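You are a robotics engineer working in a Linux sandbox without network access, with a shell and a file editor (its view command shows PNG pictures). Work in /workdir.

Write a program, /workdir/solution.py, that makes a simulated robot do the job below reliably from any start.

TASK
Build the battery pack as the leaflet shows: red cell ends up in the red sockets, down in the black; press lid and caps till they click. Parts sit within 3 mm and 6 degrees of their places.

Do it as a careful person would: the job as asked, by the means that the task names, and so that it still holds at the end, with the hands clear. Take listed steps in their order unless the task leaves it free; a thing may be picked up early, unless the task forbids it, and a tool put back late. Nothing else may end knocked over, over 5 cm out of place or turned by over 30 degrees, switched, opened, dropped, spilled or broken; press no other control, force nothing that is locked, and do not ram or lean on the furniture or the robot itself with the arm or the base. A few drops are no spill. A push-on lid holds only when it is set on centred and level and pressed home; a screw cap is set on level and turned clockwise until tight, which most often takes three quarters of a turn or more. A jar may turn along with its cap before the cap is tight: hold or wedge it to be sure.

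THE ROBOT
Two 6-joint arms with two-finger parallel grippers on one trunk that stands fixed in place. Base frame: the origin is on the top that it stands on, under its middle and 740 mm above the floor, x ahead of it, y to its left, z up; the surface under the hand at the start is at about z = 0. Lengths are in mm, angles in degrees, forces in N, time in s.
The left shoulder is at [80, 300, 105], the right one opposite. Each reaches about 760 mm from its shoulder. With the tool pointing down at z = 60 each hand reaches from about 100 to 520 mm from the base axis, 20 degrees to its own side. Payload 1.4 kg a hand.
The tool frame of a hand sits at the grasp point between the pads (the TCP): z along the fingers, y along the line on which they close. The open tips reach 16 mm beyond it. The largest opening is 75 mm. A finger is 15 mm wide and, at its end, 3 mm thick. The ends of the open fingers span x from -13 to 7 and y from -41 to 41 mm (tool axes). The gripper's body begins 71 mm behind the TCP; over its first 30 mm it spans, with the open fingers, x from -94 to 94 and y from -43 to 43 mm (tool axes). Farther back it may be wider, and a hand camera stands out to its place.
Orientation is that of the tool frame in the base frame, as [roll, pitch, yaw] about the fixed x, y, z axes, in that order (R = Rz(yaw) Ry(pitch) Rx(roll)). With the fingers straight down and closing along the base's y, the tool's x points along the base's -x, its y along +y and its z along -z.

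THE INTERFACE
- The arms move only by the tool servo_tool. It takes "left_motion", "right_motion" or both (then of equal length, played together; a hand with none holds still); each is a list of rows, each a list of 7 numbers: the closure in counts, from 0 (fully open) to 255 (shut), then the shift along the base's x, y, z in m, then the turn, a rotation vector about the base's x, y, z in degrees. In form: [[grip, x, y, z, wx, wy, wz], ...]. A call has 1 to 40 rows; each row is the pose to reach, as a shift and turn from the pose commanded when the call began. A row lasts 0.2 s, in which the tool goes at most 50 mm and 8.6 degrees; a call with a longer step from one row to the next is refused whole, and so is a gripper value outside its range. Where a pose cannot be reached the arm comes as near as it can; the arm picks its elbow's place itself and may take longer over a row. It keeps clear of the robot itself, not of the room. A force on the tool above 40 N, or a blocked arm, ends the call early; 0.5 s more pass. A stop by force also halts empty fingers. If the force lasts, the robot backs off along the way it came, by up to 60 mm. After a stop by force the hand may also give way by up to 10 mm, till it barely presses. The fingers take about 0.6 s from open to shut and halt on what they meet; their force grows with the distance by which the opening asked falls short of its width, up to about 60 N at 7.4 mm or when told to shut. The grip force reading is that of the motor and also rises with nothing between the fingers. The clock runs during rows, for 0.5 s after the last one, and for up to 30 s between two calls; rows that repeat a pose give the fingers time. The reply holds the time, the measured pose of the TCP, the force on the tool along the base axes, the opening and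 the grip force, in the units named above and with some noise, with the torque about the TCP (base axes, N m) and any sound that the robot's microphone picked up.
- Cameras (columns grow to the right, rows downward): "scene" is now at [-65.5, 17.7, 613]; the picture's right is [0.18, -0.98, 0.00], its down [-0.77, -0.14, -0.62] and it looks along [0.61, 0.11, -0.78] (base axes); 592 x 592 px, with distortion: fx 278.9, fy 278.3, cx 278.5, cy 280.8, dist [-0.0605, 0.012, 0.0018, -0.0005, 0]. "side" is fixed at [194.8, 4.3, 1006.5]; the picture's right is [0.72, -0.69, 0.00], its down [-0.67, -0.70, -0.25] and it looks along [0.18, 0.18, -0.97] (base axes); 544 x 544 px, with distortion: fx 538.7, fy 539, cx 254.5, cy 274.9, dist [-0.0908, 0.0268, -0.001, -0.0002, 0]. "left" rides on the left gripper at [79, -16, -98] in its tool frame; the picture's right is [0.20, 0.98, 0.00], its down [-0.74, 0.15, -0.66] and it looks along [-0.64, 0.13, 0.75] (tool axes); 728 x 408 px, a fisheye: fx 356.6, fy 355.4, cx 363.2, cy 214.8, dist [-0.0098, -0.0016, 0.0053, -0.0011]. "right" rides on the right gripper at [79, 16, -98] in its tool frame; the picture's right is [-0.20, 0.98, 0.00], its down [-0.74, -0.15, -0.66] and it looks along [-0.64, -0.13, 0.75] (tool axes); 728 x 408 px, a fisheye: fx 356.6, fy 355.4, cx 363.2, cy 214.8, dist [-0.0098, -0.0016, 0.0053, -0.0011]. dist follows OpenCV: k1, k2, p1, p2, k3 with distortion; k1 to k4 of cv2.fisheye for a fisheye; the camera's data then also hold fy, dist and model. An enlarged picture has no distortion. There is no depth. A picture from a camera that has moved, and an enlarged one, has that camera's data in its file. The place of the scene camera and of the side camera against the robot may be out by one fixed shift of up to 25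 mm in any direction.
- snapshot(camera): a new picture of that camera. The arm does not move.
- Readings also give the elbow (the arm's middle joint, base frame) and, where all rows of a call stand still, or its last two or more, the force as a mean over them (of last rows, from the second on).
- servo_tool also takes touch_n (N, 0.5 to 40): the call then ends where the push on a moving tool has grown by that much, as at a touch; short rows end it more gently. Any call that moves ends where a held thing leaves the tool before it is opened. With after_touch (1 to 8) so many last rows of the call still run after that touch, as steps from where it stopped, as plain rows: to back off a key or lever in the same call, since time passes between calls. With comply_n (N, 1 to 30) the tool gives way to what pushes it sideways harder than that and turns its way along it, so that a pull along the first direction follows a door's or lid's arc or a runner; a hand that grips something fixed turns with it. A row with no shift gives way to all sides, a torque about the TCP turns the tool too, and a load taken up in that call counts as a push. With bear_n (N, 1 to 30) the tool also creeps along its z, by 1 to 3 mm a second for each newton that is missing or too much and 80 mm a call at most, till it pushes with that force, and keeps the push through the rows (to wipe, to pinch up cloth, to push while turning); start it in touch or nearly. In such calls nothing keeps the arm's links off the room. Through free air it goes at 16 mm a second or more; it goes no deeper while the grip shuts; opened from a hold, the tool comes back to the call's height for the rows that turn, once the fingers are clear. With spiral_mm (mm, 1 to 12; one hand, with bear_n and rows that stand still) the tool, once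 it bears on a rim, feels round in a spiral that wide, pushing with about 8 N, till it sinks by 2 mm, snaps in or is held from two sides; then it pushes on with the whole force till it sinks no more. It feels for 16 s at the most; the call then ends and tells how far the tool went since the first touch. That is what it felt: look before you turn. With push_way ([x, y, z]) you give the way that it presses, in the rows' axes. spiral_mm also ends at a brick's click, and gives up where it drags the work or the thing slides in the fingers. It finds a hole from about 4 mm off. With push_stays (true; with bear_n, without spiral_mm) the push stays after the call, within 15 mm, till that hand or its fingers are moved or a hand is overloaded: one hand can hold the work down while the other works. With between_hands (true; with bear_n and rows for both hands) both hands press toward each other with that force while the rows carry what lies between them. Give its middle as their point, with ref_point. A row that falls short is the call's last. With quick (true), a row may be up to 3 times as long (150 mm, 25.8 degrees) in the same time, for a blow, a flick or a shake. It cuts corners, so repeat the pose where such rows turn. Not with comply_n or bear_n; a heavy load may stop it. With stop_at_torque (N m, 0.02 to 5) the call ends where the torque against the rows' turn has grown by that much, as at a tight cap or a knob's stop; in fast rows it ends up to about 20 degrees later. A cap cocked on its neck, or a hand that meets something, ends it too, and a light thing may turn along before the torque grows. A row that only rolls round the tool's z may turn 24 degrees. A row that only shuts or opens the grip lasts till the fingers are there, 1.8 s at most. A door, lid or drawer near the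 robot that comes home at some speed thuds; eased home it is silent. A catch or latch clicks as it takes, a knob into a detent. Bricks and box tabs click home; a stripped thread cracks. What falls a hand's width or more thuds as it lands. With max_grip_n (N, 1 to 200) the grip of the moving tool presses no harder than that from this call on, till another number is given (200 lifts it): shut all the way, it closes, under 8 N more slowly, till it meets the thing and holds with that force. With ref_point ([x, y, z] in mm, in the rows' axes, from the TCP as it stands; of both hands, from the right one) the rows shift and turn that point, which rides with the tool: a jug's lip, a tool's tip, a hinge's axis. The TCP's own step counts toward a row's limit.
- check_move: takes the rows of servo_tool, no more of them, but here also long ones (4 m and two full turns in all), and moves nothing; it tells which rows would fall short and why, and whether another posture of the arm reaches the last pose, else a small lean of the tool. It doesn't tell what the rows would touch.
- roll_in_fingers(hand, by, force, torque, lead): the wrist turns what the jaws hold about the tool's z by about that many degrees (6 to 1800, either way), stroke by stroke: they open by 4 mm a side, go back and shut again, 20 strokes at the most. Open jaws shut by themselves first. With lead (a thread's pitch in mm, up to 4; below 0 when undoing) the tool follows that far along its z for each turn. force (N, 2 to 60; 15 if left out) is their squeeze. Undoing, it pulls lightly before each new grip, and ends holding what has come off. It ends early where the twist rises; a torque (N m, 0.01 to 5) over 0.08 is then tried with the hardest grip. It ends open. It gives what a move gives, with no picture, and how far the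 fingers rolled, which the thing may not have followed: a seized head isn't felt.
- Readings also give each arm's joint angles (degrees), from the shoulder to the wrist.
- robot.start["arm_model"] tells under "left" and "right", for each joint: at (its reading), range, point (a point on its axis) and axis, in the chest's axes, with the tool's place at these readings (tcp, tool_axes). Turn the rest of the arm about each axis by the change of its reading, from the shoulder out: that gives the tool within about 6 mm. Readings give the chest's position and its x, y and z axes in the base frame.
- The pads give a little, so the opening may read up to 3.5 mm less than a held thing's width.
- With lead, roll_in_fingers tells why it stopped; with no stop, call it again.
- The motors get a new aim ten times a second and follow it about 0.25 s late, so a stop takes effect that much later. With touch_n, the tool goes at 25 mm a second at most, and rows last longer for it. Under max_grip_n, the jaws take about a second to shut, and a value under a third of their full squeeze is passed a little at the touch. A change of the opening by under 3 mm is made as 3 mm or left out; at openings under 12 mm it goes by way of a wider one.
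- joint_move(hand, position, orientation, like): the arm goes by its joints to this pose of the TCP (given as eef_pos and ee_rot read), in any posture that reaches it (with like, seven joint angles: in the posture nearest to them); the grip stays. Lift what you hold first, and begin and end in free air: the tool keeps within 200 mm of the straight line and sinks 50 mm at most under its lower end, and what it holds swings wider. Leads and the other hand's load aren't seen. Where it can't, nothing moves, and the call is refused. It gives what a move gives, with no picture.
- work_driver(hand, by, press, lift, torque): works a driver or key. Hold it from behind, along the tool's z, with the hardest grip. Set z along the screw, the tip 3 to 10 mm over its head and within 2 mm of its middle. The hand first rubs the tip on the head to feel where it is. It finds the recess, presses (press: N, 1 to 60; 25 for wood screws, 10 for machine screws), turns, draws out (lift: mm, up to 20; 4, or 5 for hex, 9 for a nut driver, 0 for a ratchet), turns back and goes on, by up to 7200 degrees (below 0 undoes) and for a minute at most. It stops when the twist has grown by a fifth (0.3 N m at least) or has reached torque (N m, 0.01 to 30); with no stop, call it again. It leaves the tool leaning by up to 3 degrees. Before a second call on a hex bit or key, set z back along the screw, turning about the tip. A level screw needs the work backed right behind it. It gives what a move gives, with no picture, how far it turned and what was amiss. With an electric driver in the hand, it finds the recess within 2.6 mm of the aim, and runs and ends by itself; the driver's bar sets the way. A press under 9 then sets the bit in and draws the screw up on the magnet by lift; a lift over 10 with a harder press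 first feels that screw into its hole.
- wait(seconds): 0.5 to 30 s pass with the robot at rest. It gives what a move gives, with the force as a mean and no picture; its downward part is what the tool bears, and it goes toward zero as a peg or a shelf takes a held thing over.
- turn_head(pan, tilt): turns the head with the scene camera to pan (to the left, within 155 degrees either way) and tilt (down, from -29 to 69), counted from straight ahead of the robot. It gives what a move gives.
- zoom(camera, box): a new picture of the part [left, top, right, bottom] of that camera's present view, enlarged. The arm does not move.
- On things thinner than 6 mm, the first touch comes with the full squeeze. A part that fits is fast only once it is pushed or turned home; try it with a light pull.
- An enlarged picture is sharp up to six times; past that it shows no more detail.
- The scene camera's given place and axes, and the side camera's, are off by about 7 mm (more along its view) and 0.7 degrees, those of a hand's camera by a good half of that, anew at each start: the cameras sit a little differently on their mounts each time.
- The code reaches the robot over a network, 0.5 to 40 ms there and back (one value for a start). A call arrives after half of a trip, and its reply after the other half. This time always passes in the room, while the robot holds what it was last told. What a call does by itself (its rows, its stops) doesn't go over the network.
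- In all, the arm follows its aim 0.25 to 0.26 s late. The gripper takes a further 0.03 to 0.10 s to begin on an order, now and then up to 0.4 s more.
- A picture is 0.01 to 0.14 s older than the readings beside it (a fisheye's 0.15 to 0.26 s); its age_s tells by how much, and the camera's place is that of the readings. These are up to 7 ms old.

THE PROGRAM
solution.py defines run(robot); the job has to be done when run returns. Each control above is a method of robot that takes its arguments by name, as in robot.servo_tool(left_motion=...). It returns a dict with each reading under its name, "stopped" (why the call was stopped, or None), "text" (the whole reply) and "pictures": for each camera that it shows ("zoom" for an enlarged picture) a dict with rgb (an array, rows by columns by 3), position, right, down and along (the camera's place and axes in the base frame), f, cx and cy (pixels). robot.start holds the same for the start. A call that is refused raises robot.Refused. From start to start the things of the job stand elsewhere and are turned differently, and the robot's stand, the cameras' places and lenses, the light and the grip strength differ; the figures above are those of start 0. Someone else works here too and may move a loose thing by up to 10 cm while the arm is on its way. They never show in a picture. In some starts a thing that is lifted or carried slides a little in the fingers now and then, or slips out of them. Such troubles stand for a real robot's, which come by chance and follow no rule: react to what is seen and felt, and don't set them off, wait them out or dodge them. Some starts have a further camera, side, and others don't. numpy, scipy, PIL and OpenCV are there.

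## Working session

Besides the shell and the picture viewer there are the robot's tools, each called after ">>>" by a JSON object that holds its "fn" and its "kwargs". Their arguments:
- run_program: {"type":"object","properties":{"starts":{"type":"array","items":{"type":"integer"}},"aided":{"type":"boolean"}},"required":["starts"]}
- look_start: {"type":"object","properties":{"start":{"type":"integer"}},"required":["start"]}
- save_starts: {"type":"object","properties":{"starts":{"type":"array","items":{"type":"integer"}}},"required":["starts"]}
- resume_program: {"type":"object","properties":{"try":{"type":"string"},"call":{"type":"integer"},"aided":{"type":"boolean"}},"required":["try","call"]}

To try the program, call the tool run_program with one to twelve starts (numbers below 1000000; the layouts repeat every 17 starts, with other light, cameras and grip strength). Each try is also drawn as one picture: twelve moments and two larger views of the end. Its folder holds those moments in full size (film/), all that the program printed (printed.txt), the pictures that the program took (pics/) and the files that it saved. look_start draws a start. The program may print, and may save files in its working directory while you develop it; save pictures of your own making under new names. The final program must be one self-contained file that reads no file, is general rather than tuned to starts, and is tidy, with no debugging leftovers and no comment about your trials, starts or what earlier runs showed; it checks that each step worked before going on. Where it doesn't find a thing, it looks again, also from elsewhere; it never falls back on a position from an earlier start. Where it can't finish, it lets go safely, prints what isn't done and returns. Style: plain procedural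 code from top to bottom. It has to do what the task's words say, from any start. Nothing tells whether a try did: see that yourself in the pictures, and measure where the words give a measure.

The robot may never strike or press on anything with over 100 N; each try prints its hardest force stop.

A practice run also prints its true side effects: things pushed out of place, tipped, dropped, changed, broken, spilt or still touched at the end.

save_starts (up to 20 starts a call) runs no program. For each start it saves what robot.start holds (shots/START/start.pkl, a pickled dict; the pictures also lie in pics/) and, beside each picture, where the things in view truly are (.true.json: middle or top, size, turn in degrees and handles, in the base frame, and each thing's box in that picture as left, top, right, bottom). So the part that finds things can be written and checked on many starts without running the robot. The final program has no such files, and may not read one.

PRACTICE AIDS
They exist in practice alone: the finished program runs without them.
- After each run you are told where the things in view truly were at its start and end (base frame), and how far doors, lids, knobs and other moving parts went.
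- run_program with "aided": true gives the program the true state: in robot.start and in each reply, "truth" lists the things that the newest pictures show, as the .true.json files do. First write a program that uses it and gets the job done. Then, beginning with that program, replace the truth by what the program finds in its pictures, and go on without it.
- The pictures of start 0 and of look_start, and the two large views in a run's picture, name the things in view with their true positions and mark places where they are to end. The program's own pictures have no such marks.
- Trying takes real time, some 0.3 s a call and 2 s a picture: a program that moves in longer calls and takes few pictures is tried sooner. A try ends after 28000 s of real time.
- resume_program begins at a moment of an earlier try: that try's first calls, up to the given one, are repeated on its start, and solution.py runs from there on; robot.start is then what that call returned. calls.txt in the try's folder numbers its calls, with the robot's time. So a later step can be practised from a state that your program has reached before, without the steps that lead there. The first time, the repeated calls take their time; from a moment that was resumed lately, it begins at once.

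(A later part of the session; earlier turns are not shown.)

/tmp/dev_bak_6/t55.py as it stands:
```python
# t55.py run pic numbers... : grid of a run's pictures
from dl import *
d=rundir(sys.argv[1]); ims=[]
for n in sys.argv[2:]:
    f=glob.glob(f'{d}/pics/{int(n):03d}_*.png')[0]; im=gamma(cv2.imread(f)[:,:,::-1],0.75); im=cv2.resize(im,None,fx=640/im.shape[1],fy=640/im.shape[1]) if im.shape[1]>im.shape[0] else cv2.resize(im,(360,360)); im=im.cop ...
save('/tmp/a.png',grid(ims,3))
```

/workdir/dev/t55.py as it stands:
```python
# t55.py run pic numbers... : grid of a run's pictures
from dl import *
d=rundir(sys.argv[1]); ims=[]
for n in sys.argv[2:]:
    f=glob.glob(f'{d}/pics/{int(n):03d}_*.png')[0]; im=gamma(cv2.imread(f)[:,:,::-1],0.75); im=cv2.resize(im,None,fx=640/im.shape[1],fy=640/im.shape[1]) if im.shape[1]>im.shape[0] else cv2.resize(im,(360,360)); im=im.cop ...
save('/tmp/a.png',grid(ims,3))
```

>>> {"fn": "run_program", "kwargs": {"starts": [612,613,614,615,616,617,618,619,620,621,622,627]}}

```text
start 612: the program ran to its end; ended at 1244 s after 747 calls; force stops 0; side effects: none; picture: runs/046_start612/film.png
truly, at the start (base frame, mm): cell holder middle [369.0, 173.0, 48.0], turned 117.0 degrees; pack cell middle [728.0, 426.0, 33.0], turned -130.0 degrees; pack cell middle [453.0, 355.0, 33.0], turned 53.0 degrees; pack cell middle [428.0, 298.0, 33.0], turned -42.0 degrees; pack cell middle [482.0, 311.0, 33.0], turned 83.0 degrees; pack cell middle [592.0, 271.0, 38.0], turned -131.0 degrees; pack cell middle [538.0, 271.0, 38.0], turned -131.0 degrees; pack cell middle [514.0, 244.0, 38.0], turned -131.0 degrees; pack cell middle [521.0, 190.0, 38.0], turned -131.0 degrees; contact bridge middle [341.0, -115.0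, 12.0], turned -4.0 degrees; contact bridge middle [158.0, 232.0, 12.0], turned 112.0 degrees; contact bridge middle [186.0, 118.0, 12.0], turned -44.0 degrees; contact bridge middle [143.0, -64.0, 12.0], turned 130.0 degrees; balancer board middle [226.0, 307.0, 7.0], turned 99.0 degrees; pack lid middle [371.0, 442.0, 5.0], turned 72.0 degrees; red terminal cap middle [201.0, -35.0, 9.0], turned -48.0 degrees
truly, at the end (base frame, mm): cell holder middle [369.0, 173.0, 48.0], turned 117.0 degrees; pack cell middle [362.0, 226.0, 40.0], turned 180.0 degrees; pack cell middle [408.0, 135.0, 40.0], turned 23.0 degrees; pack cell middle [393.0, 165.0, 40.0], turned -113.0 degrees; pack cell middle [330.0, 210.0, 40.0], turned -123.0 degrees; pack cell middle [346.0, 180.0, 40.0], turned 162.0 degrees; pack cell middle [361.0, 149.0, 40.0], turned 133.0 degrees; pack cell middle [376.0, 119.0, 40.0], turned -154.0 degrees; contact bridge middle [362.0, 188.0, 75.0], turned 117.0 degrees; contact bridge middle [346.0, 218.0, 75.0], turned 116.0 degrees; contact bridge middle [377.0, 157.0, 75.0], turned 117.0 degrees; contact bridge middle [391.0, 127.0, 75.0], turned -64.0 degrees; balancer board middle [321.0, 269.0, 35.0], turned -63.0 degrees; pack lid middle [369.0, 173.0, 92.0], turned -63.0 degrees; red terminal cap middle [433.0, 85.0, 36.0], turned 161.0 degrees; black terminal cap middle [401.0, 69.0, 36.0], turned 175.0 degrees
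The pack is built.

start 613: the program ran to its end; ended at 1380 s after 802 calls; force stops 0; side effects: none; picture: runs/046_start613/film.png
truly, at the start (base frame, mm): cell holder middle [372.0, 58.0, 48.0], turned -30.0 degrees; pack cell middle [216.0, 44.0, 33.0], turned -14.0 degrees; pack cell middle [524.0, 312.0, 33.0], turned 179.0 degrees; pack cell middle [253.0, 267.0, 33.0], turned 33.0 degrees; pack cell middle [202.0, 235.0, 33.0], turned 160.0 degrees; pack cell middle [398.0, 324.0, 38.0], turned -90.0 degrees; pack cell middle [358.0, 288.0, 38.0], turned -90.0 degrees; pack cell middle [358.0, 252.0, 38.0], turned -90.0 degrees; pack cell middle [398.0, 216.0, 38.0], turned -90.0 degrees; contact bridge middle [320.0, -130.0, 12.0], turned 83.0 degrees; contact bridge middle [569.0, -258.0, 12.0], turned 72.0 degrees; contact bridge middle [180.0, -180.0, 12.0], turned 143.0 degrees; contact bridge middle [586.0, -357.0, 12.0], turned 148.0 degrees; balancer board middle [287.0, -381.0, 7.0], turned 10.0 degrees; pack lid middle [113.0, 54.0, 5.0], turned -97.0 degrees; red terminal cap middle [391.0, -340.0, 9.0], turned 97.0 degrees
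truly, at the end (base frame, mm): cell holder middle [372.0, 58.0, 48.0], turned -30.0 degrees; pack cell middle [408.0, 17.0, 40.0], turned 28.0 degrees; pack cell middle [349.0, 51.0, 40.0], turned 148.0 degrees; pack cell middle [378.0, 34.0, 40.0], turned -11.0 degrees; pack cell middle [320.0, 68.0, 40.0], turned 131.0 degrees; pack cell middle [426.0, 48.0, 40.0], turned -134.0 degrees; pack cell middle [337.0, 99.0, 40.0], turned -117.0 degrees; pack cell middle [367.0, 82.0, 40.0], turned -53.0 degrees; pack cell middle [396.0, 65.0, 40.0], turned -107.0 degrees; contact bridge middle [417.0, 33.0, 75.0], turned 150.0 degrees; contact bridge middle [388.0, 50.0, 75.0], turned 150.0 degrees; contact bridge middle [358.0, 67.0, 75.0], turned 150.0 degrees; contact bridge middle [329.0, 84.0, 75.0], turned 150.0 degrees; balancer board middle [466.0, 4.0, 35.0], turned 150.0 degrees; pack lid middle [372.0, 58.0, 92.0], turned -30.0 degrees; red terminal cap middle [271.0, 96.0, 36.0], turned 104.0 degrees
The pack is built.

start 614: the program ran to its end; ended at 1456 s after 853 calls; force stops 0; side effects: none; picture: runs/046_start614/film.png
truly, at the start (base frame, mm): cell holder middle [357.0, 261.0, 48.0], turned 41.0 degrees; pack cell middle [687.0, 512.0, 33.0], turned -96.0 degrees; pack cell middle [511.0, 342.0, 33.0], turned -5.0 degrees; pack cell middle [421.0, 450.0, 33.0], turned 39.0 degrees; pack cell middle [341.0, 445.0, 33.0], turned 5.0 degrees; pack cell middle [763.0, 368.0, 38.0], turned -137.0 degrees; pack cell middle [709.0, 372.0, 38.0], turned -137.0 degrees; pack cell middle [683.0, 348.0, 38.0], turned -137.0 degrees; pack cell middle [684.0, 294.0, 38.0], turned -137.0 degrees; contact bridge middle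 [614.0, 212.0, 12.0], turned -65.0 degrees; contact bridge middle [383.0, 162.0, 12.0], turned -38.0 degrees; contact bridge middle [316.0, -134.0, 12.0], turned 95.0 degrees; contact bridge middle [208.0, 102.0, 12.0], turned 22.0 degrees; balancer board middle [494.0, 165.0, 7.0], turned -52.0 degrees; pack lid middle [231.0, 336.0, 5.0], turned 32.0 degrees; red terminal cap middle [249.0, -61.0, 9.0], turned 76.0 degrees
truly, at the end (base frame, mm): cell holder middle [357.0, 261.0, 48.0], turned 40.0 degrees; pack cell middle [356.0, 236.0, 40.0], turned -142.0 degrees; pack cell middle [382.0, 258.0, 40.0], turned 28.0 degrees; pack cell middle [307.0, 241.0, 40.0], turned -119.0 degrees; pack cell middle [407.0, 280.0, 40.0], turned -25.0 degrees; pack cell middle [330.0, 214.0, 40.0], turned -124.0 degrees; pack cell middle [332.0, 264.0, 40.0], turned 155.0 degrees; pack cell middle [359.0, 286.0, 40.0], turned -97.0 degrees; pack cell middle [384.0, 308.0, 40.0], turned -143.0 degrees; contact bridge middle [318.0, 227.0, 75.0], turned -139.0 degrees; contact bridge middle [370.0, 272.0, 75.0], turned -140.0 degrees; contact bridge middle [344.0, 250.0, 75.0], turned 40.0 degrees; contact bridge middle [396.0, 294.0, 75.0], turned 41.0 degrees; balancer board middle [440.0, 331.0, 35.0], turned 40.0 degrees; pack lid middle [357.0, 261.0, 92.0], turned 40.0 degrees; red terminal cap middle [287.0, 178.0, 36.0], turned 129.0 degrees
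The pack is built.

start 615: the program ran to its end; ended at 1213 s after 751 calls; force stops 0; side effects: none; picture: runs/046_start615/film.png
truly, at the start (base frame, mm): cell holder middle [385.0, 186.0, 48.0], turned -136.0 degrees; pack cell middle [405.0, 324.0, 33.0], turned -53.0 degrees; pack cell middle [620.0, 501.0, 33.0], turned 8.0 degrees; pack cell middle [512.0, 113.0, 33.0], turned 64.0 degrees; pack cell middle [523.0, 449.0, 33.0], turned -93.0 degrees; pack cell middle [672.0, 330.0, 38.0], turned -165.0 degrees; pack cell middle [626.0, 359.0, 38.0], turned -165.0 degrees; pack cell middle [592.0, 349.0, 38.0], turned -165.0 degrees; pack cell middle [567.0, 301.0, 38.0], turned -165.0 degrees; contact bridge middle [253.0, -45.0, 12.0], turned 132.0 degrees; contact bridge middle [118.0, 85.0, 12.0], turned -126.0 degrees; contact bridge middle [290.0, -170.0, 12.0], turned -139.0 degrees; contact bridge middle [129.0, -129.0, 12.0], turned -100.0 degrees; balancer board middle [446.0, 84.0, 7.0], turned -95.0 degrees; pack lid middle [271.0, 213.0, 5.0], turned 40.0 degrees; red terminal cap middle [270.0, 353.0, 9.0], turned -148.0 degrees
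truly, at the end (base frame, mm): cell holder middle [385.0, 186.0, 48.0], turned -136.0 degrees; pack cell middle [409.0, 234.0, 40.0], turned -23.0 degrees; pack cell middle [336.0, 163.0, 40.0], turned -50.0 degrees; pack cell middle [360.0, 187.0, 40.0], turned 108.0 degrees; pack cell middle [385.0, 210.0, 40.0], turned -81.0 degrees; pack cell middle [361.0, 137.0, 40.0], turned 136.0 degrees; pack cell middle [385.0, 161.0, 40.0], turned -123.0 degrees; pack cell middle [410.0, 185.0, 40.0], turned -134.0 degrees; pack cell middle [434.0, 208.0, 40.0], turned -124.0 degrees; contact bridge middle [397.0, 197.0, 75.0], turned -136.0 degrees; contact bridge middle [422.0, 221.0, 75.0], turned -136.0 degrees; contact bridge middle [349.0, 150.0, 75.0], turned -136.0 degrees; contact bridge middle [373.0, 173.0, 75.0], turned -136.0 degrees; balancer board middle [307.0, 111.0, 35.0], turned 43.0 degrees; pack lid middle [385.0, 186.0, 92.0], turned 44.0 degrees; red terminal cap middle [450.0, 273.0, 36.0], turned 14.0 degrees
The pack is built.

start 616: the program ran to its end; ended at 1510 s after 878 calls; force stops 0; side effects: none; picture: runs/046_start616/film.png
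truly, at the start (base frame, mm): cell holder middle [410.0, 221.0, 48.0], turned 89.0 degrees; pack cell middle [512.0, 356.0, 33.0], turned 83.0 degrees; pack cell middle [197.0, 575.0, 33.0], turned 67.0 degrees; pack cell middle [403.0, 593.0, 33.0], turned 1.0 degrees; pack cell middle [294.0, 533.0, 33.0], turned 109.0 degrees; pack cell middle [367.0, 514.0, 38.0], turned -84.0 degrees; pack cell middle [331.0, 474.0, 38.0], turned -84.0 degrees; pack cell middle [335.0, 438.0, 38.0], turned -84.0 degrees; pack cell middle [379.0, 406.0, 38.0], turned -84.0 degrees; contact bridge middle [240.0, -143.0, 12.0], turned -155.0 degrees; contact bridge middle [309.0, 141.0, 12.0], turned -42.0 degrees; contact bridge middle [524.0, 127.0, 12.0], turned 151.0 degrees; contact bridge middle [212.0, 32.0, 12.0], turned -37.0 degrees; balancer board middle [227.0, 138.0, 9.0], turned 70.0 degrees; pack lid middle [197.0, 255.0, 5.0], turned -70.0 degrees; red terminal cap middle [518.0, 37.0, 9.0], turned 116.0 degrees
truly, at the end (base frame, mm): cell holder middle [410.0, 221.0, 48.0], turned 89.0 degrees; pack cell middle [429.0, 272.0, 40.0], turned 36.0 degrees; pack cell middle [428.0, 204.0, 40.0], turned 3.0 degrees; pack cell middle [429.0, 237.0, 40.0], turned -42.0 degrees; pack cell middle [428.0, 170.0, 40.0], turned 108.0 degrees; pack cell middle [393.0, 204.0, 40.0], turned 168.0 degrees; pack cell middle [393.0, 272.0, 40.0], turned 133.0 degrees; pack cell middle [393.0, 238.0, 40.0], turned 88.0 degrees; pack cell middle [392.0, 170.0, 40.0], turned 94.0 degrees; contact bridge middle [411.0, 238.0, 75.0], turned -91.0 degrees; contact bridge middle [410.0, 204.0, 75.0], turned -91.0 degrees; contact bridge middle [411.0, 272.0, 75.0], turned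 89.0 degrees; contact bridge middle [410.0, 170.0, 75.0], turned 89.0 degrees; balancer board middle [411.0, 328.0, 35.0], turned 89.0 degrees; pack lid middle [410.0, 221.0, 92.0], turned 90.0 degrees; red terminal cap middle [427.0, 114.0, 36.0], turned 146.0 degrees
The pack is built.

start 617: the program ran to its end; ended at 1217 s after 759 calls; force stops 0; side effects: none; picture: runs/046_start617/film.png
truly, at the start (base frame, mm): cell holder middle [428.0, 239.0, 48.0], turned 36.0 degrees; pack cell middle [516.0, 444.0, 33.0], turned -62.0 degrees; pack cell middle [425.0, 374.0, 33.0], turned 90.0 degrees; pack cell middle [572.0, 497.0, 33.0], turned 22.0 degrees; pack cell middle [624.0, 321.0, 33.0], turned 173.0 degrees; pack cell middle [652.0, 443.0, 38.0], turned -135.0 degrees; pack cell middle [598.0, 445.0, 38.0], turned -135.0 degrees; pack cell middle [573.0, 420.0, 38.0], turned -135.0 degrees; pack cell middle [576.0, 366.0, 38.0], turned -135.0 degrees; contact bridge middle [135.0, 176.0, 12.0], turned -108.0 degrees; contact bridge middle [299.0, 452.0, 12.0], turned 125.0 degrees; contact bridge middle [269.0, -105.0, 12.0], turned -119.0 degrees; contact bridge middle [227.0, 191.0, 12.0], turned -125.0 degrees; balancer board middle [68.0, 78.0, 7.0], turned -98.0 degrees; pack lid middle [190.0, 340.0, 5.0], turned -47.0 degrees; red terminal cap middle [198.0, -85.0, 9.0], turned 167.0 degrees
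truly, at the end (base frame, mm): cell holder middle [428.0, 239.0, 48.0], turned 36.0 degrees; pack cell middle [453.0, 234.0, 40.0], turned -42.0 degrees; pack cell middle [480.0, 253.0, 40.0], turned 69.0 degrees; pack cell middle [425.0, 214.0, 40.0], turned 29.0 degrees; pack cell middle [397.0, 194.0, 40.0], turned -153.0 degrees; pack cell middle [376.0, 223.0, 40.0], turned 154.0 degrees; pack cell middle [404.0, 243.0, 40.0], turned -126.0 degrees; pack cell middle [431.0, 263.0, 40.0], turned -143.0 degrees; pack cell middle [459.0, 283.0, 40.0], turned -131.0 degrees; contact bridge middle [387.0, 209.0, 75.0], turned -144.0 degrees; contact bridge middle [469.0, 268.0, 75.0], turned 35.0 degrees; contact bridge middle [442.0, 248.0, 75.0], turned -144.0 degrees; contact bridge middle [414.0, 228.0, 75.0], turned -145.0 degrees; balancer board middle [516.0, 301.0, 35.0], turned 36.0 degrees; pack lid middle [428.0, 239.0, 92.0], turned 36.0 degrees; red terminal cap middle [352.0, 161.0, 36.0], turned 111.0 degrees
The pack is built.

start 618: the program ran to its end; ended at 1358 s after 802 calls; force stops 0; side effects: none; picture: runs/046_start618/film.png
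truly, at the start (base frame, mm): cell holder middle [356.0, 30.0, 48.0], turned 6.0 degrees; pack cell middle [96.0, -146.0, 33.0], turned -139.0 degrees; pack cell middle [366.0, 129.0, 33.0], turned -123.0 degrees; pack cell middle [128.0, 25.0, 33.0], turned -127.0 degrees; pack cell middle [54.0, -69.0, 33.0], turned 107.0 degrees; pack cell middle [69.0, 145.0, 38.0], turned 4.0 degrees; pack cell middle [107.0, 107.0, 38.0], turned 4.0 degrees; pack cell middle [143.0, 109.0, 38.0], turned 4.0 degrees; pack cell middle [177.0, 151.0, 38.0], turned 4.0 degrees; contact bridge middle [417.0, 197.0, 12.0], turned 61.0 degrees; contact bridge middle [643.0, 114.0, 12.0], turned 176.0 degrees; contact bridge middle [691.0, 184.0, 12.0], turned -91.0 degrees; contact bridge middle [685.0, -45.0, 12.0], turned -36.0 degrees; balancer board middle [370.0, -122.0, 7.0], turned -58.0 degrees; pack lid middle [380.0, -62.0, 5.0], turned 0.0 degrees; red terminal cap middle [625.0, 11.0, 9.0], turned 23.0 degrees
truly, at the end (base frame, mm): cell holder middle [354.0, 30.0, 48.0], turned 6.0 degrees; pack cell middle [305.0, 6.0, 40.0], turned -178.0 degrees; pack cell middle [339.0, 10.0, 40.0], turned -85.0 degrees; pack cell middle [407.0, 17.0, 40.0], turned -180.0 degrees; pack cell middle [373.0, 14.0, 40.0], turned 42.0 degrees; pack cell middle [403.0, 53.0, 40.0], turned -71.0 degrees; pack cell middle [335.0, 46.0, 40.0], turned -72.0 degrees; pack cell middle [369.0, 49.0, 40.0], turned 17.0 degrees; pack cell middle [302.0, 42.0, 40.0], turned -56.0 degrees; contact bridge middle [405.0, 35.0, 75.0], turned 6.0 degrees; contact bridge middle [371.0, 31.0, 75.0], turned -174.0 degrees; contact bridge middle [303.0, 25.0, 75.0], turned -173.0 degrees; contact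 bridge middle [337.0, 28.0, 75.0], turned 6.0 degrees; balancer board middle [396.0, 213.0, 7.0], turned -14.0 degrees; pack lid middle [380.0, -62.0, 5.0], turned 0.0 degrees; red terminal cap middle [625.0, 11.0, 9.0], turned 23.0 degrees
Not done: board at (108, 0); lid at (0, 0); red cap at (-107, -18); black cap at (-107, 18).

start 619: the program ran to its end; ended at 1524 s after 909 calls; force stops 0; side effects: none; picture: runs/046_start619/film.png
truly, at the start (base frame, mm): cell holder middle [450.0, 174.0, 48.0], turned -79.0 degrees; pack cell middle [492.0, 468.0, 33.0], turned 141.0 degrees; pack cell middle [729.0, 259.0, 33.0], turned 74.0 degrees; pack cell middle [569.0, 539.0, 33.0], turned 0.0 degrees; pack cell middle [671.0, 250.0, 33.0], turned -40.0 degrees; pack cell middle [615.0, 359.0, 38.0], turned -157.0 degrees; pack cell middle [566.0, 381.0, 38.0], turned -157.0 degrees; pack cell middle [533.0, 367.0, 38.0], turned -157.0 degrees; pack cell middle [516.0, 316.0, 38.0], turned -157.0 degrees; contact bridge middle [170.0, 175.0, 12.0], turned -113.0 degrees; contact bridge middle [305.0, -85.0, 12.0], turned 147.0 degrees; contact bridge middle [215.0, 55.0, 12.0], turned 90.0 degrees; contact bridge middle [250.0, 295.0, 12.0], turned -41.0 degrees; balancer board middle [283.0, 234.0, 7.0], turned -66.0 degrees; pack lid middle [339.0, 385.0, 5.0], turned 101.0 degrees; red terminal cap middle [94.0, 16.0, 9.0], turned 79.0 degrees
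truly, at the end (base frame, mm): cell holder middle [450.0, 174.0, 48.0], turned -79.0 degrees; pack cell middle [442.0, 120.0, 40.0], turned 61.0 degrees; pack cell middle [422.0, 220.0, 40.0], turned 88.0 degrees; pack cell middle [435.0, 154.0, 40.0], turned -81.0 degrees; pack cell middle [428.0, 187.0, 40.0], turned -44.0 degrees; pack cell middle [457.0, 227.0, 40.0], turned -136.0 degrees; pack cell middle [464.0, 194.0, 40.0], turned 133.0 degrees; pack cell middle [471.0, 161.0, 40.0], turned 137.0 degrees; pack cell middle [477.0, 127.0, 40.0], turned 117.0 degrees; contact bridge middle [446.0, 190.0, 75.0], turned -79.0 degrees; contact bridge middle [440.0, 223.0, 75.0], turned 102.0 degrees; contact bridge middle [459.0, 123.0, 75.0], turned 101.0 degrees; contact bridge middle [453.0, 157.0, 75.0], turned -79.0 degrees; balancer board middle [470.0, 69.0, 35.0], turned 101.0 degrees; pack lid middle [450.0, 174.0, 92.0], turned -79.0 degrees; red terminal cap middle [411.0, 275.0, 36.0], turned 42.0 degrees
The pack is built.

start 620: the program ran to its end; ended at 1241 s after 763 calls; force stops 0; side effects: none; picture: runs/046_start620/film.png
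truly, at the start (base frame, mm): cell holder middle [377.0, 221.0, 48.0], turned -142.0 degrees; pack cell middle [562.0, 189.0, 33.0], turned 59.0 degrees; pack cell middle [654.0, 480.0, 33.0], turned -162.0 degrees; pack cell middle [569.0, 507.0, 33.0], turned -79.0 degrees; pack cell middle [481.0, 204.0, 33.0], turned 81.0 degrees; pack cell middle [587.0, 404.0, 38.0], turned -132.0 degrees; pack cell middle [533.0, 403.0, 38.0], turned -132.0 degrees; pack cell middle [509.0, 377.0, 38.0], turned -132.0 degrees; pack cell middle [515.0, 323.0, 38.0], turned -132.0 degrees; contact bridge middle [244.0, 111.0, 12.0], turned -154.0 degrees; contact bridge middle [2.0, -113.0, 12.0], turned -155.0 degrees; contact bridge middle [352.0, -223.0, 12.0], turned -79.0 degrees; contact bridge middle [270.0, -100.0, 12.0], turned 43.0 degrees; balancer board middle [410.0, 66.0, 7.0], turned -164.0 degrees; pack lid middle [205.0, 305.0, 5.0], turned 49.0 degrees; red terminal cap middle [477.0, 136.0, 9.0], turned -162.0 degrees
truly, at the end (base frame, mm): cell holder middle [377.0, 221.0, 48.0], turned -142.0 degrees; pack cell middle [380.0, 246.0, 40.0], turned 87.0 degrees; pack cell middle [326.0, 204.0, 40.0], turned 130.0 degrees; pack cell middle [353.0, 225.0, 40.0], turned -69.0 degrees; pack cell middle [407.0, 267.0, 40.0], turned 115.0 degrees; pack cell middle [348.0, 175.0, 40.0], turned -112.0 degrees; pack cell middle [375.0, 196.0, 40.0], turned -143.0 degrees; pack cell middle [402.0, 218.0, 40.0], turned -146.0 degrees; pack cell middle [429.0, 238.0, 40.0], turned -97.0 degrees; contact bridge middle [418.0, 253.0, 75.0], turned -142.0 degrees; contact bridge middle [364.0, 210.0, 75.0], turned 38.0 degrees; contact bridge middle [337.0,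 189.0, 75.0], turned 38.0 degrees; contact bridge middle [391.0, 232.0, 75.0], turned 38.0 degrees; balancer board middle [293.0, 155.0, 35.0], turned 38.0 degrees; pack lid middle [377.0, 221.0, 92.0], turned 38.0 degrees; red terminal cap middle [451.0, 301.0, 36.0], turned 23.0 degrees
The pack is built.

start 621: the program ran to its end; ended at 1299 s after 763 calls; force stops 0; side effects: none; picture: runs/046_start621/film.png
truly, at the start (base frame, mm): cell holder middle [366.0, -242.0, 48.0], turned -45.0 degrees; pack cell middle [173.0, -337.0, 33.0], turned -179.0 degrees; pack cell middle [114.0, -172.0, 33.0], turned 146.0 degrees; pack cell middle [126.0, 33.0, 33.0], turned 89.0 degrees; pack cell middle [365.0, -96.0, 33.0], turned -77.0 degrees; pack cell middle [283.0, 66.0, 38.0], turned -65.0 degrees; pack cell middle [262.0, 17.0, 38.0], turned -65.0 degrees; pack cell middle [278.0, -16.0, 38.0], turned -65.0 degrees; pack cell middle [329.0, -31.0, 38.0], turned -65.0 degrees; contact bridge middle [644.0, -387.0, 12.0], turned 83.0 degrees; contact bridge middle [484.0, -392.0, 12.0], turned 160.0 degrees; contact bridge middle [429.0, -115.0, 12.0], turned -47.0 degrees; contact bridge middle [571.0, -622.0, 12.0], turned 4.0 degrees; balancer board middle [274.0, -308.0, 7.0], turned -31.0 degrees; pack lid middle [293.0, -489.0, 5.0], turned -162.0 degrees; red terminal cap middle [687.0, -493.0, 9.0], turned 82.0 degrees
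truly, at the end (base frame, mm): cell holder middle [366.0, -242.0, 48.0], turned -45.0 degrees; pack cell middle [317.0, -219.0, 40.0], turned -165.0 degrees; pack cell middle [342.0, -243.0, 40.0], turned 70.0 degrees; pack cell middle [389.0, -291.0, 40.0], turned -14.0 degrees; pack cell middle [366.0, -267.0, 40.0], turned -137.0 degrees; pack cell middle [391.0, -241.0, 40.0], turned -162.0 degrees; pack cell middle [343.0, -193.0, 40.0], turned -152.0 degrees; pack cell middle [367.0, -217.0, 40.0], turned 152.0 degrees; pack cell middle [415.0, -265.0, 40.0], turned 106.0 degrees; contact bridge middle [354.0, -230.0, 75.0], turned 135.0 degrees; contact bridge middle [378.0, -254.0, 75.0], turned 136.0 degrees; contact bridge middle [402.0, -278.0, 75.0], turned -45.0 degrees; contact bridge middle [330.0, -206.0, 75.0], turned -45.0 degrees; balancer board middle [443.0, -318.0, 35.0], turned -45.0 degrees; pack lid middle [366.0, -242.0, 92.0], turned 135.0 degrees; red terminal cap middle [278.0, -179.0, 36.0], turned 44.0 degrees
The pack is built.

start 622: the program ran to its end; ended at 1346 s after 799 calls; force stops 0; side effects: none; picture: runs/046_start622/film.png
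truly, at the start (base frame, mm): cell holder middle [409.0, 51.0, 48.0], turned 135.0 degrees; pack cell middle [262.0, 285.0, 33.0], turned -26.0 degrees; pack cell middle [252.0, 360.0, 33.0], turned -7.0 degrees; pack cell middle [313.0, 409.0, 33.0], turned 113.0 degrees; pack cell middle [486.0, 242.0, 33.0], turned 57.0 degrees; pack cell middle [398.0, 324.0, 38.0], turned -90.0 degrees; pack cell middle [358.0, 288.0, 38.0], turned -90.0 degrees; pack cell middle [358.0, 252.0, 38.0], turned -90.0 degrees; pack cell middle [398.0, 216.0, 38.0], turned -90.0 degrees; contact bridge middle [374.0, -331.0, 12.0], turned 131.0 degrees; contact bridge middle [225.0, -150.0, 12.0], turned -172.0 degrees; contact bridge middle [400.0, -438.0, 12.0], turned 141.0 degrees; contact bridge middle [335.0, -118.0, 12.0], turned 127.0 degrees; balancer board middle [345.0, -235.0, 7.0], turned -26.0 degrees; pack lid middle [154.0, 41.0, 5.0], turned -109.0 degrees; red terminal cap middle [255.0, 44.0, 9.0], turned 91.0 degrees
truly, at the end (base frame, mm): cell holder middle [409.0, 51.0, 48.0], turned 135.0 degrees; pack cell middle [386.0, 100.0, 40.0], turned -72.0 degrees; pack cell middle [410.0, 76.0, 40.0], turned -90.0 degrees; pack cell middle [433.0, 52.0, 40.0], turned 28.0 degrees; pack cell middle [458.0, 28.0, 40.0], turned 15.0 degrees; pack cell middle [433.0, 2.0, 40.0], turned -118.0 degrees; pack cell middle [360.0, 75.0, 40.0], turned -131.0 degrees; pack cell middle [384.0, 51.0, 40.0], turned -63.0 degrees; pack cell middle [408.0, 27.0, 40.0], turned -118.0 degrees; contact bridge middle [446.0, 15.0, 75.0], turned 135.0 degrees; contact bridge middle [421.0, 39.0, 75.0], turned 135.0 degrees; contact bridge middle [397.0, 63.0, 75.0], turned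 135.0 degrees; contact bridge middle [373.0, 88.0, 75.0], turned 135.0 degrees; balancer board middle [333.0, 128.0, 35.0], turned -45.0 degrees; pack lid middle [409.0, 51.0, 92.0], turned -45.0 degrees; red terminal cap middle [497.0, -12.0, 36.0], turned 178.0 degrees
The board slipped in the right hand.
The pack is built.

start 627: the program ran to its end; ended at 1251 s after 748 calls; force stops 0; side effects: none; picture: runs/046_start627/film.png
truly, at the start (base frame, mm): cell holder middle [279.0, 345.0, 48.0], turned 146.0 degrees; pack cell middle [417.0, 384.0, 33.0], turned 179.0 degrees; pack cell middle [495.0, 500.0, 33.0], turned -35.0 degrees; pack cell middle [452.0, 283.0, 33.0], turned 150.0 degrees; pack cell middle [247.0, 194.0, 33.0], turned -176.0 degrees; pack cell middle [626.0, 431.0, 38.0], turned -141.0 degrees; pack cell middle [573.0, 440.0, 38.0], turned -141.0 degrees; pack cell middle [545.0, 417.0, 38.0], turned -141.0 degrees; pack cell middle [542.0, 363.0, 38.0], turned -141.0 degrees; contact bridge middle [155.0, 235.0, 12.0], turned 10.0 degrees; contact bridge middle [168.0, -52.0, 12.0], turned 108.0 degrees; contact bridge middle [351.0, 95.0, 12.0], turned 20.0 degrees; contact bridge middle [131.0, 31.0, 12.0], turned -95.0 degrees; balancer board middle [418.0, 161.0, 7.0], turned 38.0 degrees; pack lid middle [354.0, 559.0, 5.0], turned -147.0 degrees; red terminal cap middle [360.0, 203.0, 9.0], turned -118.0 degrees
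truly, at the end (base frame, mm): cell holder middle [279.0, 345.0, 48.0], turned 146.0 degrees; pack cell middle [303.0, 350.0, 40.0], turned -140.0 degrees; pack cell middle [247.0, 389.0, 40.0], turned -99.0 degrees; pack cell middle [275.0, 369.0, 40.0], turned 115.0 degrees; pack cell middle [332.0, 331.0, 40.0], turned -47.0 degrees; pack cell middle [227.0, 359.0, 40.0], turned -93.0 degrees; pack cell middle [255.0, 340.0, 40.0], turned 175.0 degrees; pack cell middle [283.0, 320.0, 40.0], turned 163.0 degrees; pack cell middle [311.0, 301.0, 40.0], turned -164.0 degrees; contact bridge middle [238.0, 374.0, 75.0], turned -34.0 degrees; contact bridge middle [265.0, 354.0, 75.0], turned -35.0 degrees; contact bridge middle [321.0, 316.0, 75.0], turned 146.0 degrees; contact bridge middle [293.0, 335.0, 75.0], turned -35.0 degrees; balancer board middle [190.0, 407.0, 35.0], turned -34.0 degrees; pack lid middle [279.0, 345.0, 92.0], turned 145.0 degrees; red terminal cap middle [378.0, 299.0, 36.0], turned -5.0 degrees
The pack is built.
```

```bash
cd /workdir/runs/046_start618; ls; wc -l calls.txt; sed -n '480,810p' calls.txt | cut -c1-70 | awk '{printf "%s | ", $0} NR%3==0{print ""}' | cut -c1-220 | head -20; ls pics | grep png | awk -F_ '$1>=480' | sed 's/.png//' | tr '\n' ' '
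```

```text
calls.txt
film
film.png
pics
printed.txt
solution.py
802 calls.txt
480 840.0 s servo_tool | 481 841.8 s servo_tool | 482 843.7 s servo_tool | 
483 843.7 s snapshot | 484 875.1 s servo_tool | 485 879.6 s servo_tool | 
486 885.3 s servo_tool | 487 890.3 s servo_tool | 488 890.3 s snapshot | 
489 891.8 s servo_tool | 490 891.8 s snapshot | 491 893.2 s servo_tool | 
492 893.2 s snapshot | 493 894.5 s servo_tool | 494 895.7 s servo_tool | 
495 896.9 s servo_tool | 496 898.6 s servo_tool | 497 900.5 s servo_tool | 
498 901.7 s servo_tool | 499 902.8 s servo_tool | 500 904.0 s servo_tool | 
501 905.1 s servo_tool | 502 906.3 s servo_tool | 503 907.5 s servo_tool | 
504 908.6 s servo_tool | 505 909.8 s servo_tool | 506 910.9 s servo_tool | 
507 912.1 s servo_tool | 508 913.2 s servo_tool | 509 914.4 s servo_tool | 
510 916.4 s servo_tool | 511 918.1 s servo_tool | 512 918.2 s snapshot | 
513 921.3 s servo_tool | 514 926.9 s servo_tool | 515 929.5 s servo_tool | 
516 929.5 s snapshot | 517 931.1 s servo_tool | 518 931.1 s snapshot | 
519 932.5 s servo_tool | 520 932.6 s snapshot | 521 934.0 s servo_tool | 
522 935.8 s servo_tool | 523 938.3 s servo_tool | 524 939.7 s servo_tool | 
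525 945.3 s servo_tool | 526 947.7 s servo_tool | 527 947.7 s snapshot | 
528 949.7 s servo_tool | 529 950.8 s servo_tool | 530 952.0 s servo_tool | 
531 953.1 s servo_tool | 532 953.2 s snapshot | 533 954.7 s servo_tool | 
534 955.9 s servo_tool | 535 957.0 s servo_tool | 536 958.4 s servo_tool | 
537 958.4 s snapshot | 538 958.9 s zoom | 539 960.9 s servo_tool | 
481_left 485_left 486_zoom 497_left 500_left 502_left 504_left 513_left 517_left 522_left 523_zoom 533_left 539_right 541_right 543_right 563_right 568_right 570_right 572_right 579_right 584_right 589_right 590_zoom 596_right 600_zoom 604_right 606_right 608_right 618_right 623_right 624_zoom 630_right 631_zoom 638_right 645_left 647_left 649_left 651_left 660_left 662_left 667_left 668_zoom 673_left 674_zoom 679_left 684_left 685_zoom 690_left 691_zoom 701_left 705_left 707_left 709_left 717_left 719_left 722_left 723_zoom 728_left 729_zoom 741_left 742_zoom 747_left 752_left 753_zoom 757_left 758_zoom 765_left 769_left 771_left 773_left 781_left 783_left 788_left 789_zoom 794_left 795_zoom 808_left 809_zoom 822_left 823_zoom 835_left 836_zoom 846_left 847_zoom 854_scene 855_scene 856_scene 
```

View /workdir/runs/046_start618/film.png

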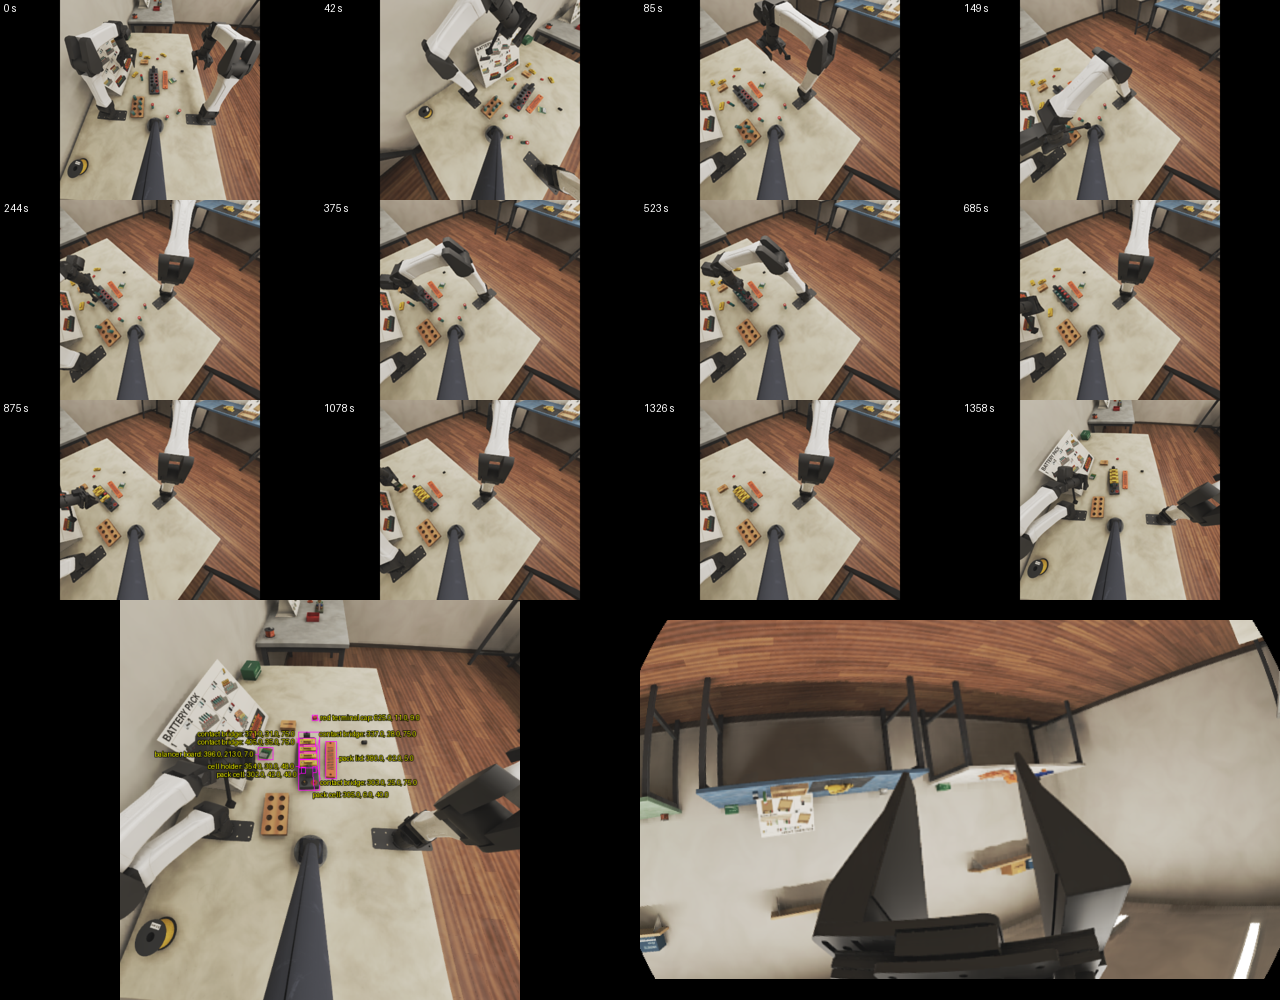

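```bash
cd /workdir/dev; OMP_NUM_THREADS=1 python t55.py 046_start618 604 618 623 630 638 651 660 667 673 690 709 722; cp /tmp/a.png /tmp/c.png;  OMP_NUM_THREADS=1 python t55.py 046_start618 728 741 752 757 773 788 794 808 822 835 846 847; grep -n "not placed\|MOVE.*board\|lower \|before lowering board" ../runs/045_start601/trace.txt | awk -F'[][]' '$2>=528 && $2<=660' | sed -E 's/ +/ /g' | cut -c1-170
```

```text
2085:[530] MOVE right board None [ 366.74 -103.33 7.01] -> stand [585.83 124.84 5.45] tilt 26 65 grasp [-12.56 0. 52.23]
2113:[542] MOVE right board right [ 367.21 -102.75 16.95] -> stand [585.86 125.01 5.45] tilt 26 65 grasp [-11.91 0. 52.16]
2157:[559] not placed board
2163:[561] MOVE right board right [564.83 124.71 48.04] -> None [ 223. -105. 7.] tilt 65 26 grasp [-11.71 0.2 52.69]
2186:[575] before lowering board [0.61 2.16 2.14 0.17 0.43 0.28]
2189:[576] lower -2.0 left 1.7 [ 0. -1.2 5. ]
2191:[577] lower -6.0 left 1.0 [-1.5 -0.1 8.4]
2202:[581] MOVE left board None [ 223.58 -104.99 7.33] -> stand [578.41 133.8 5.43] tilt 33 55 grasp [-11.69 0. 53.74]
2232:[598] MOVE left board left [ 224.32 -106.57 18.21] -> stand [578.41 133.65 5.42] tilt 33 55 grasp [-11.47 0. 52.67]
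2279:[614] before lowering board [0.44 0.27 0.3 0.18 0.4 0.3 ]
2282:[615] lower 8.0 left 9.2 [ 0.6 -0.6 1.8]
2284:[616] lower -1.5 left -0.2 [ 0.3 -0.5 0.8]
2298:[620] MOVE left board stand [578.54 132.81 5.1 ] -> board at (108, 0) [470.7 41.52 7.01] tilt 29 32 grasp [-8.8 0. 56.48]
2342:[636] MOVE left board left [576.24 132.02 27.77] -> board at (108, 0) [470.72 41.53 7.02] tilt 27 32 grasp [-9.34 -0. 55.83]
2414:[654] before lowering board [0.7 0.5 0.63 0.51 0.93 0.51]
2417:[655] lower 12.0 left 11.7 [ 0.5 -0.2 0.9]
2419:[656] lower -1.5 left -0.6 [0. 0.1 1. ]
```

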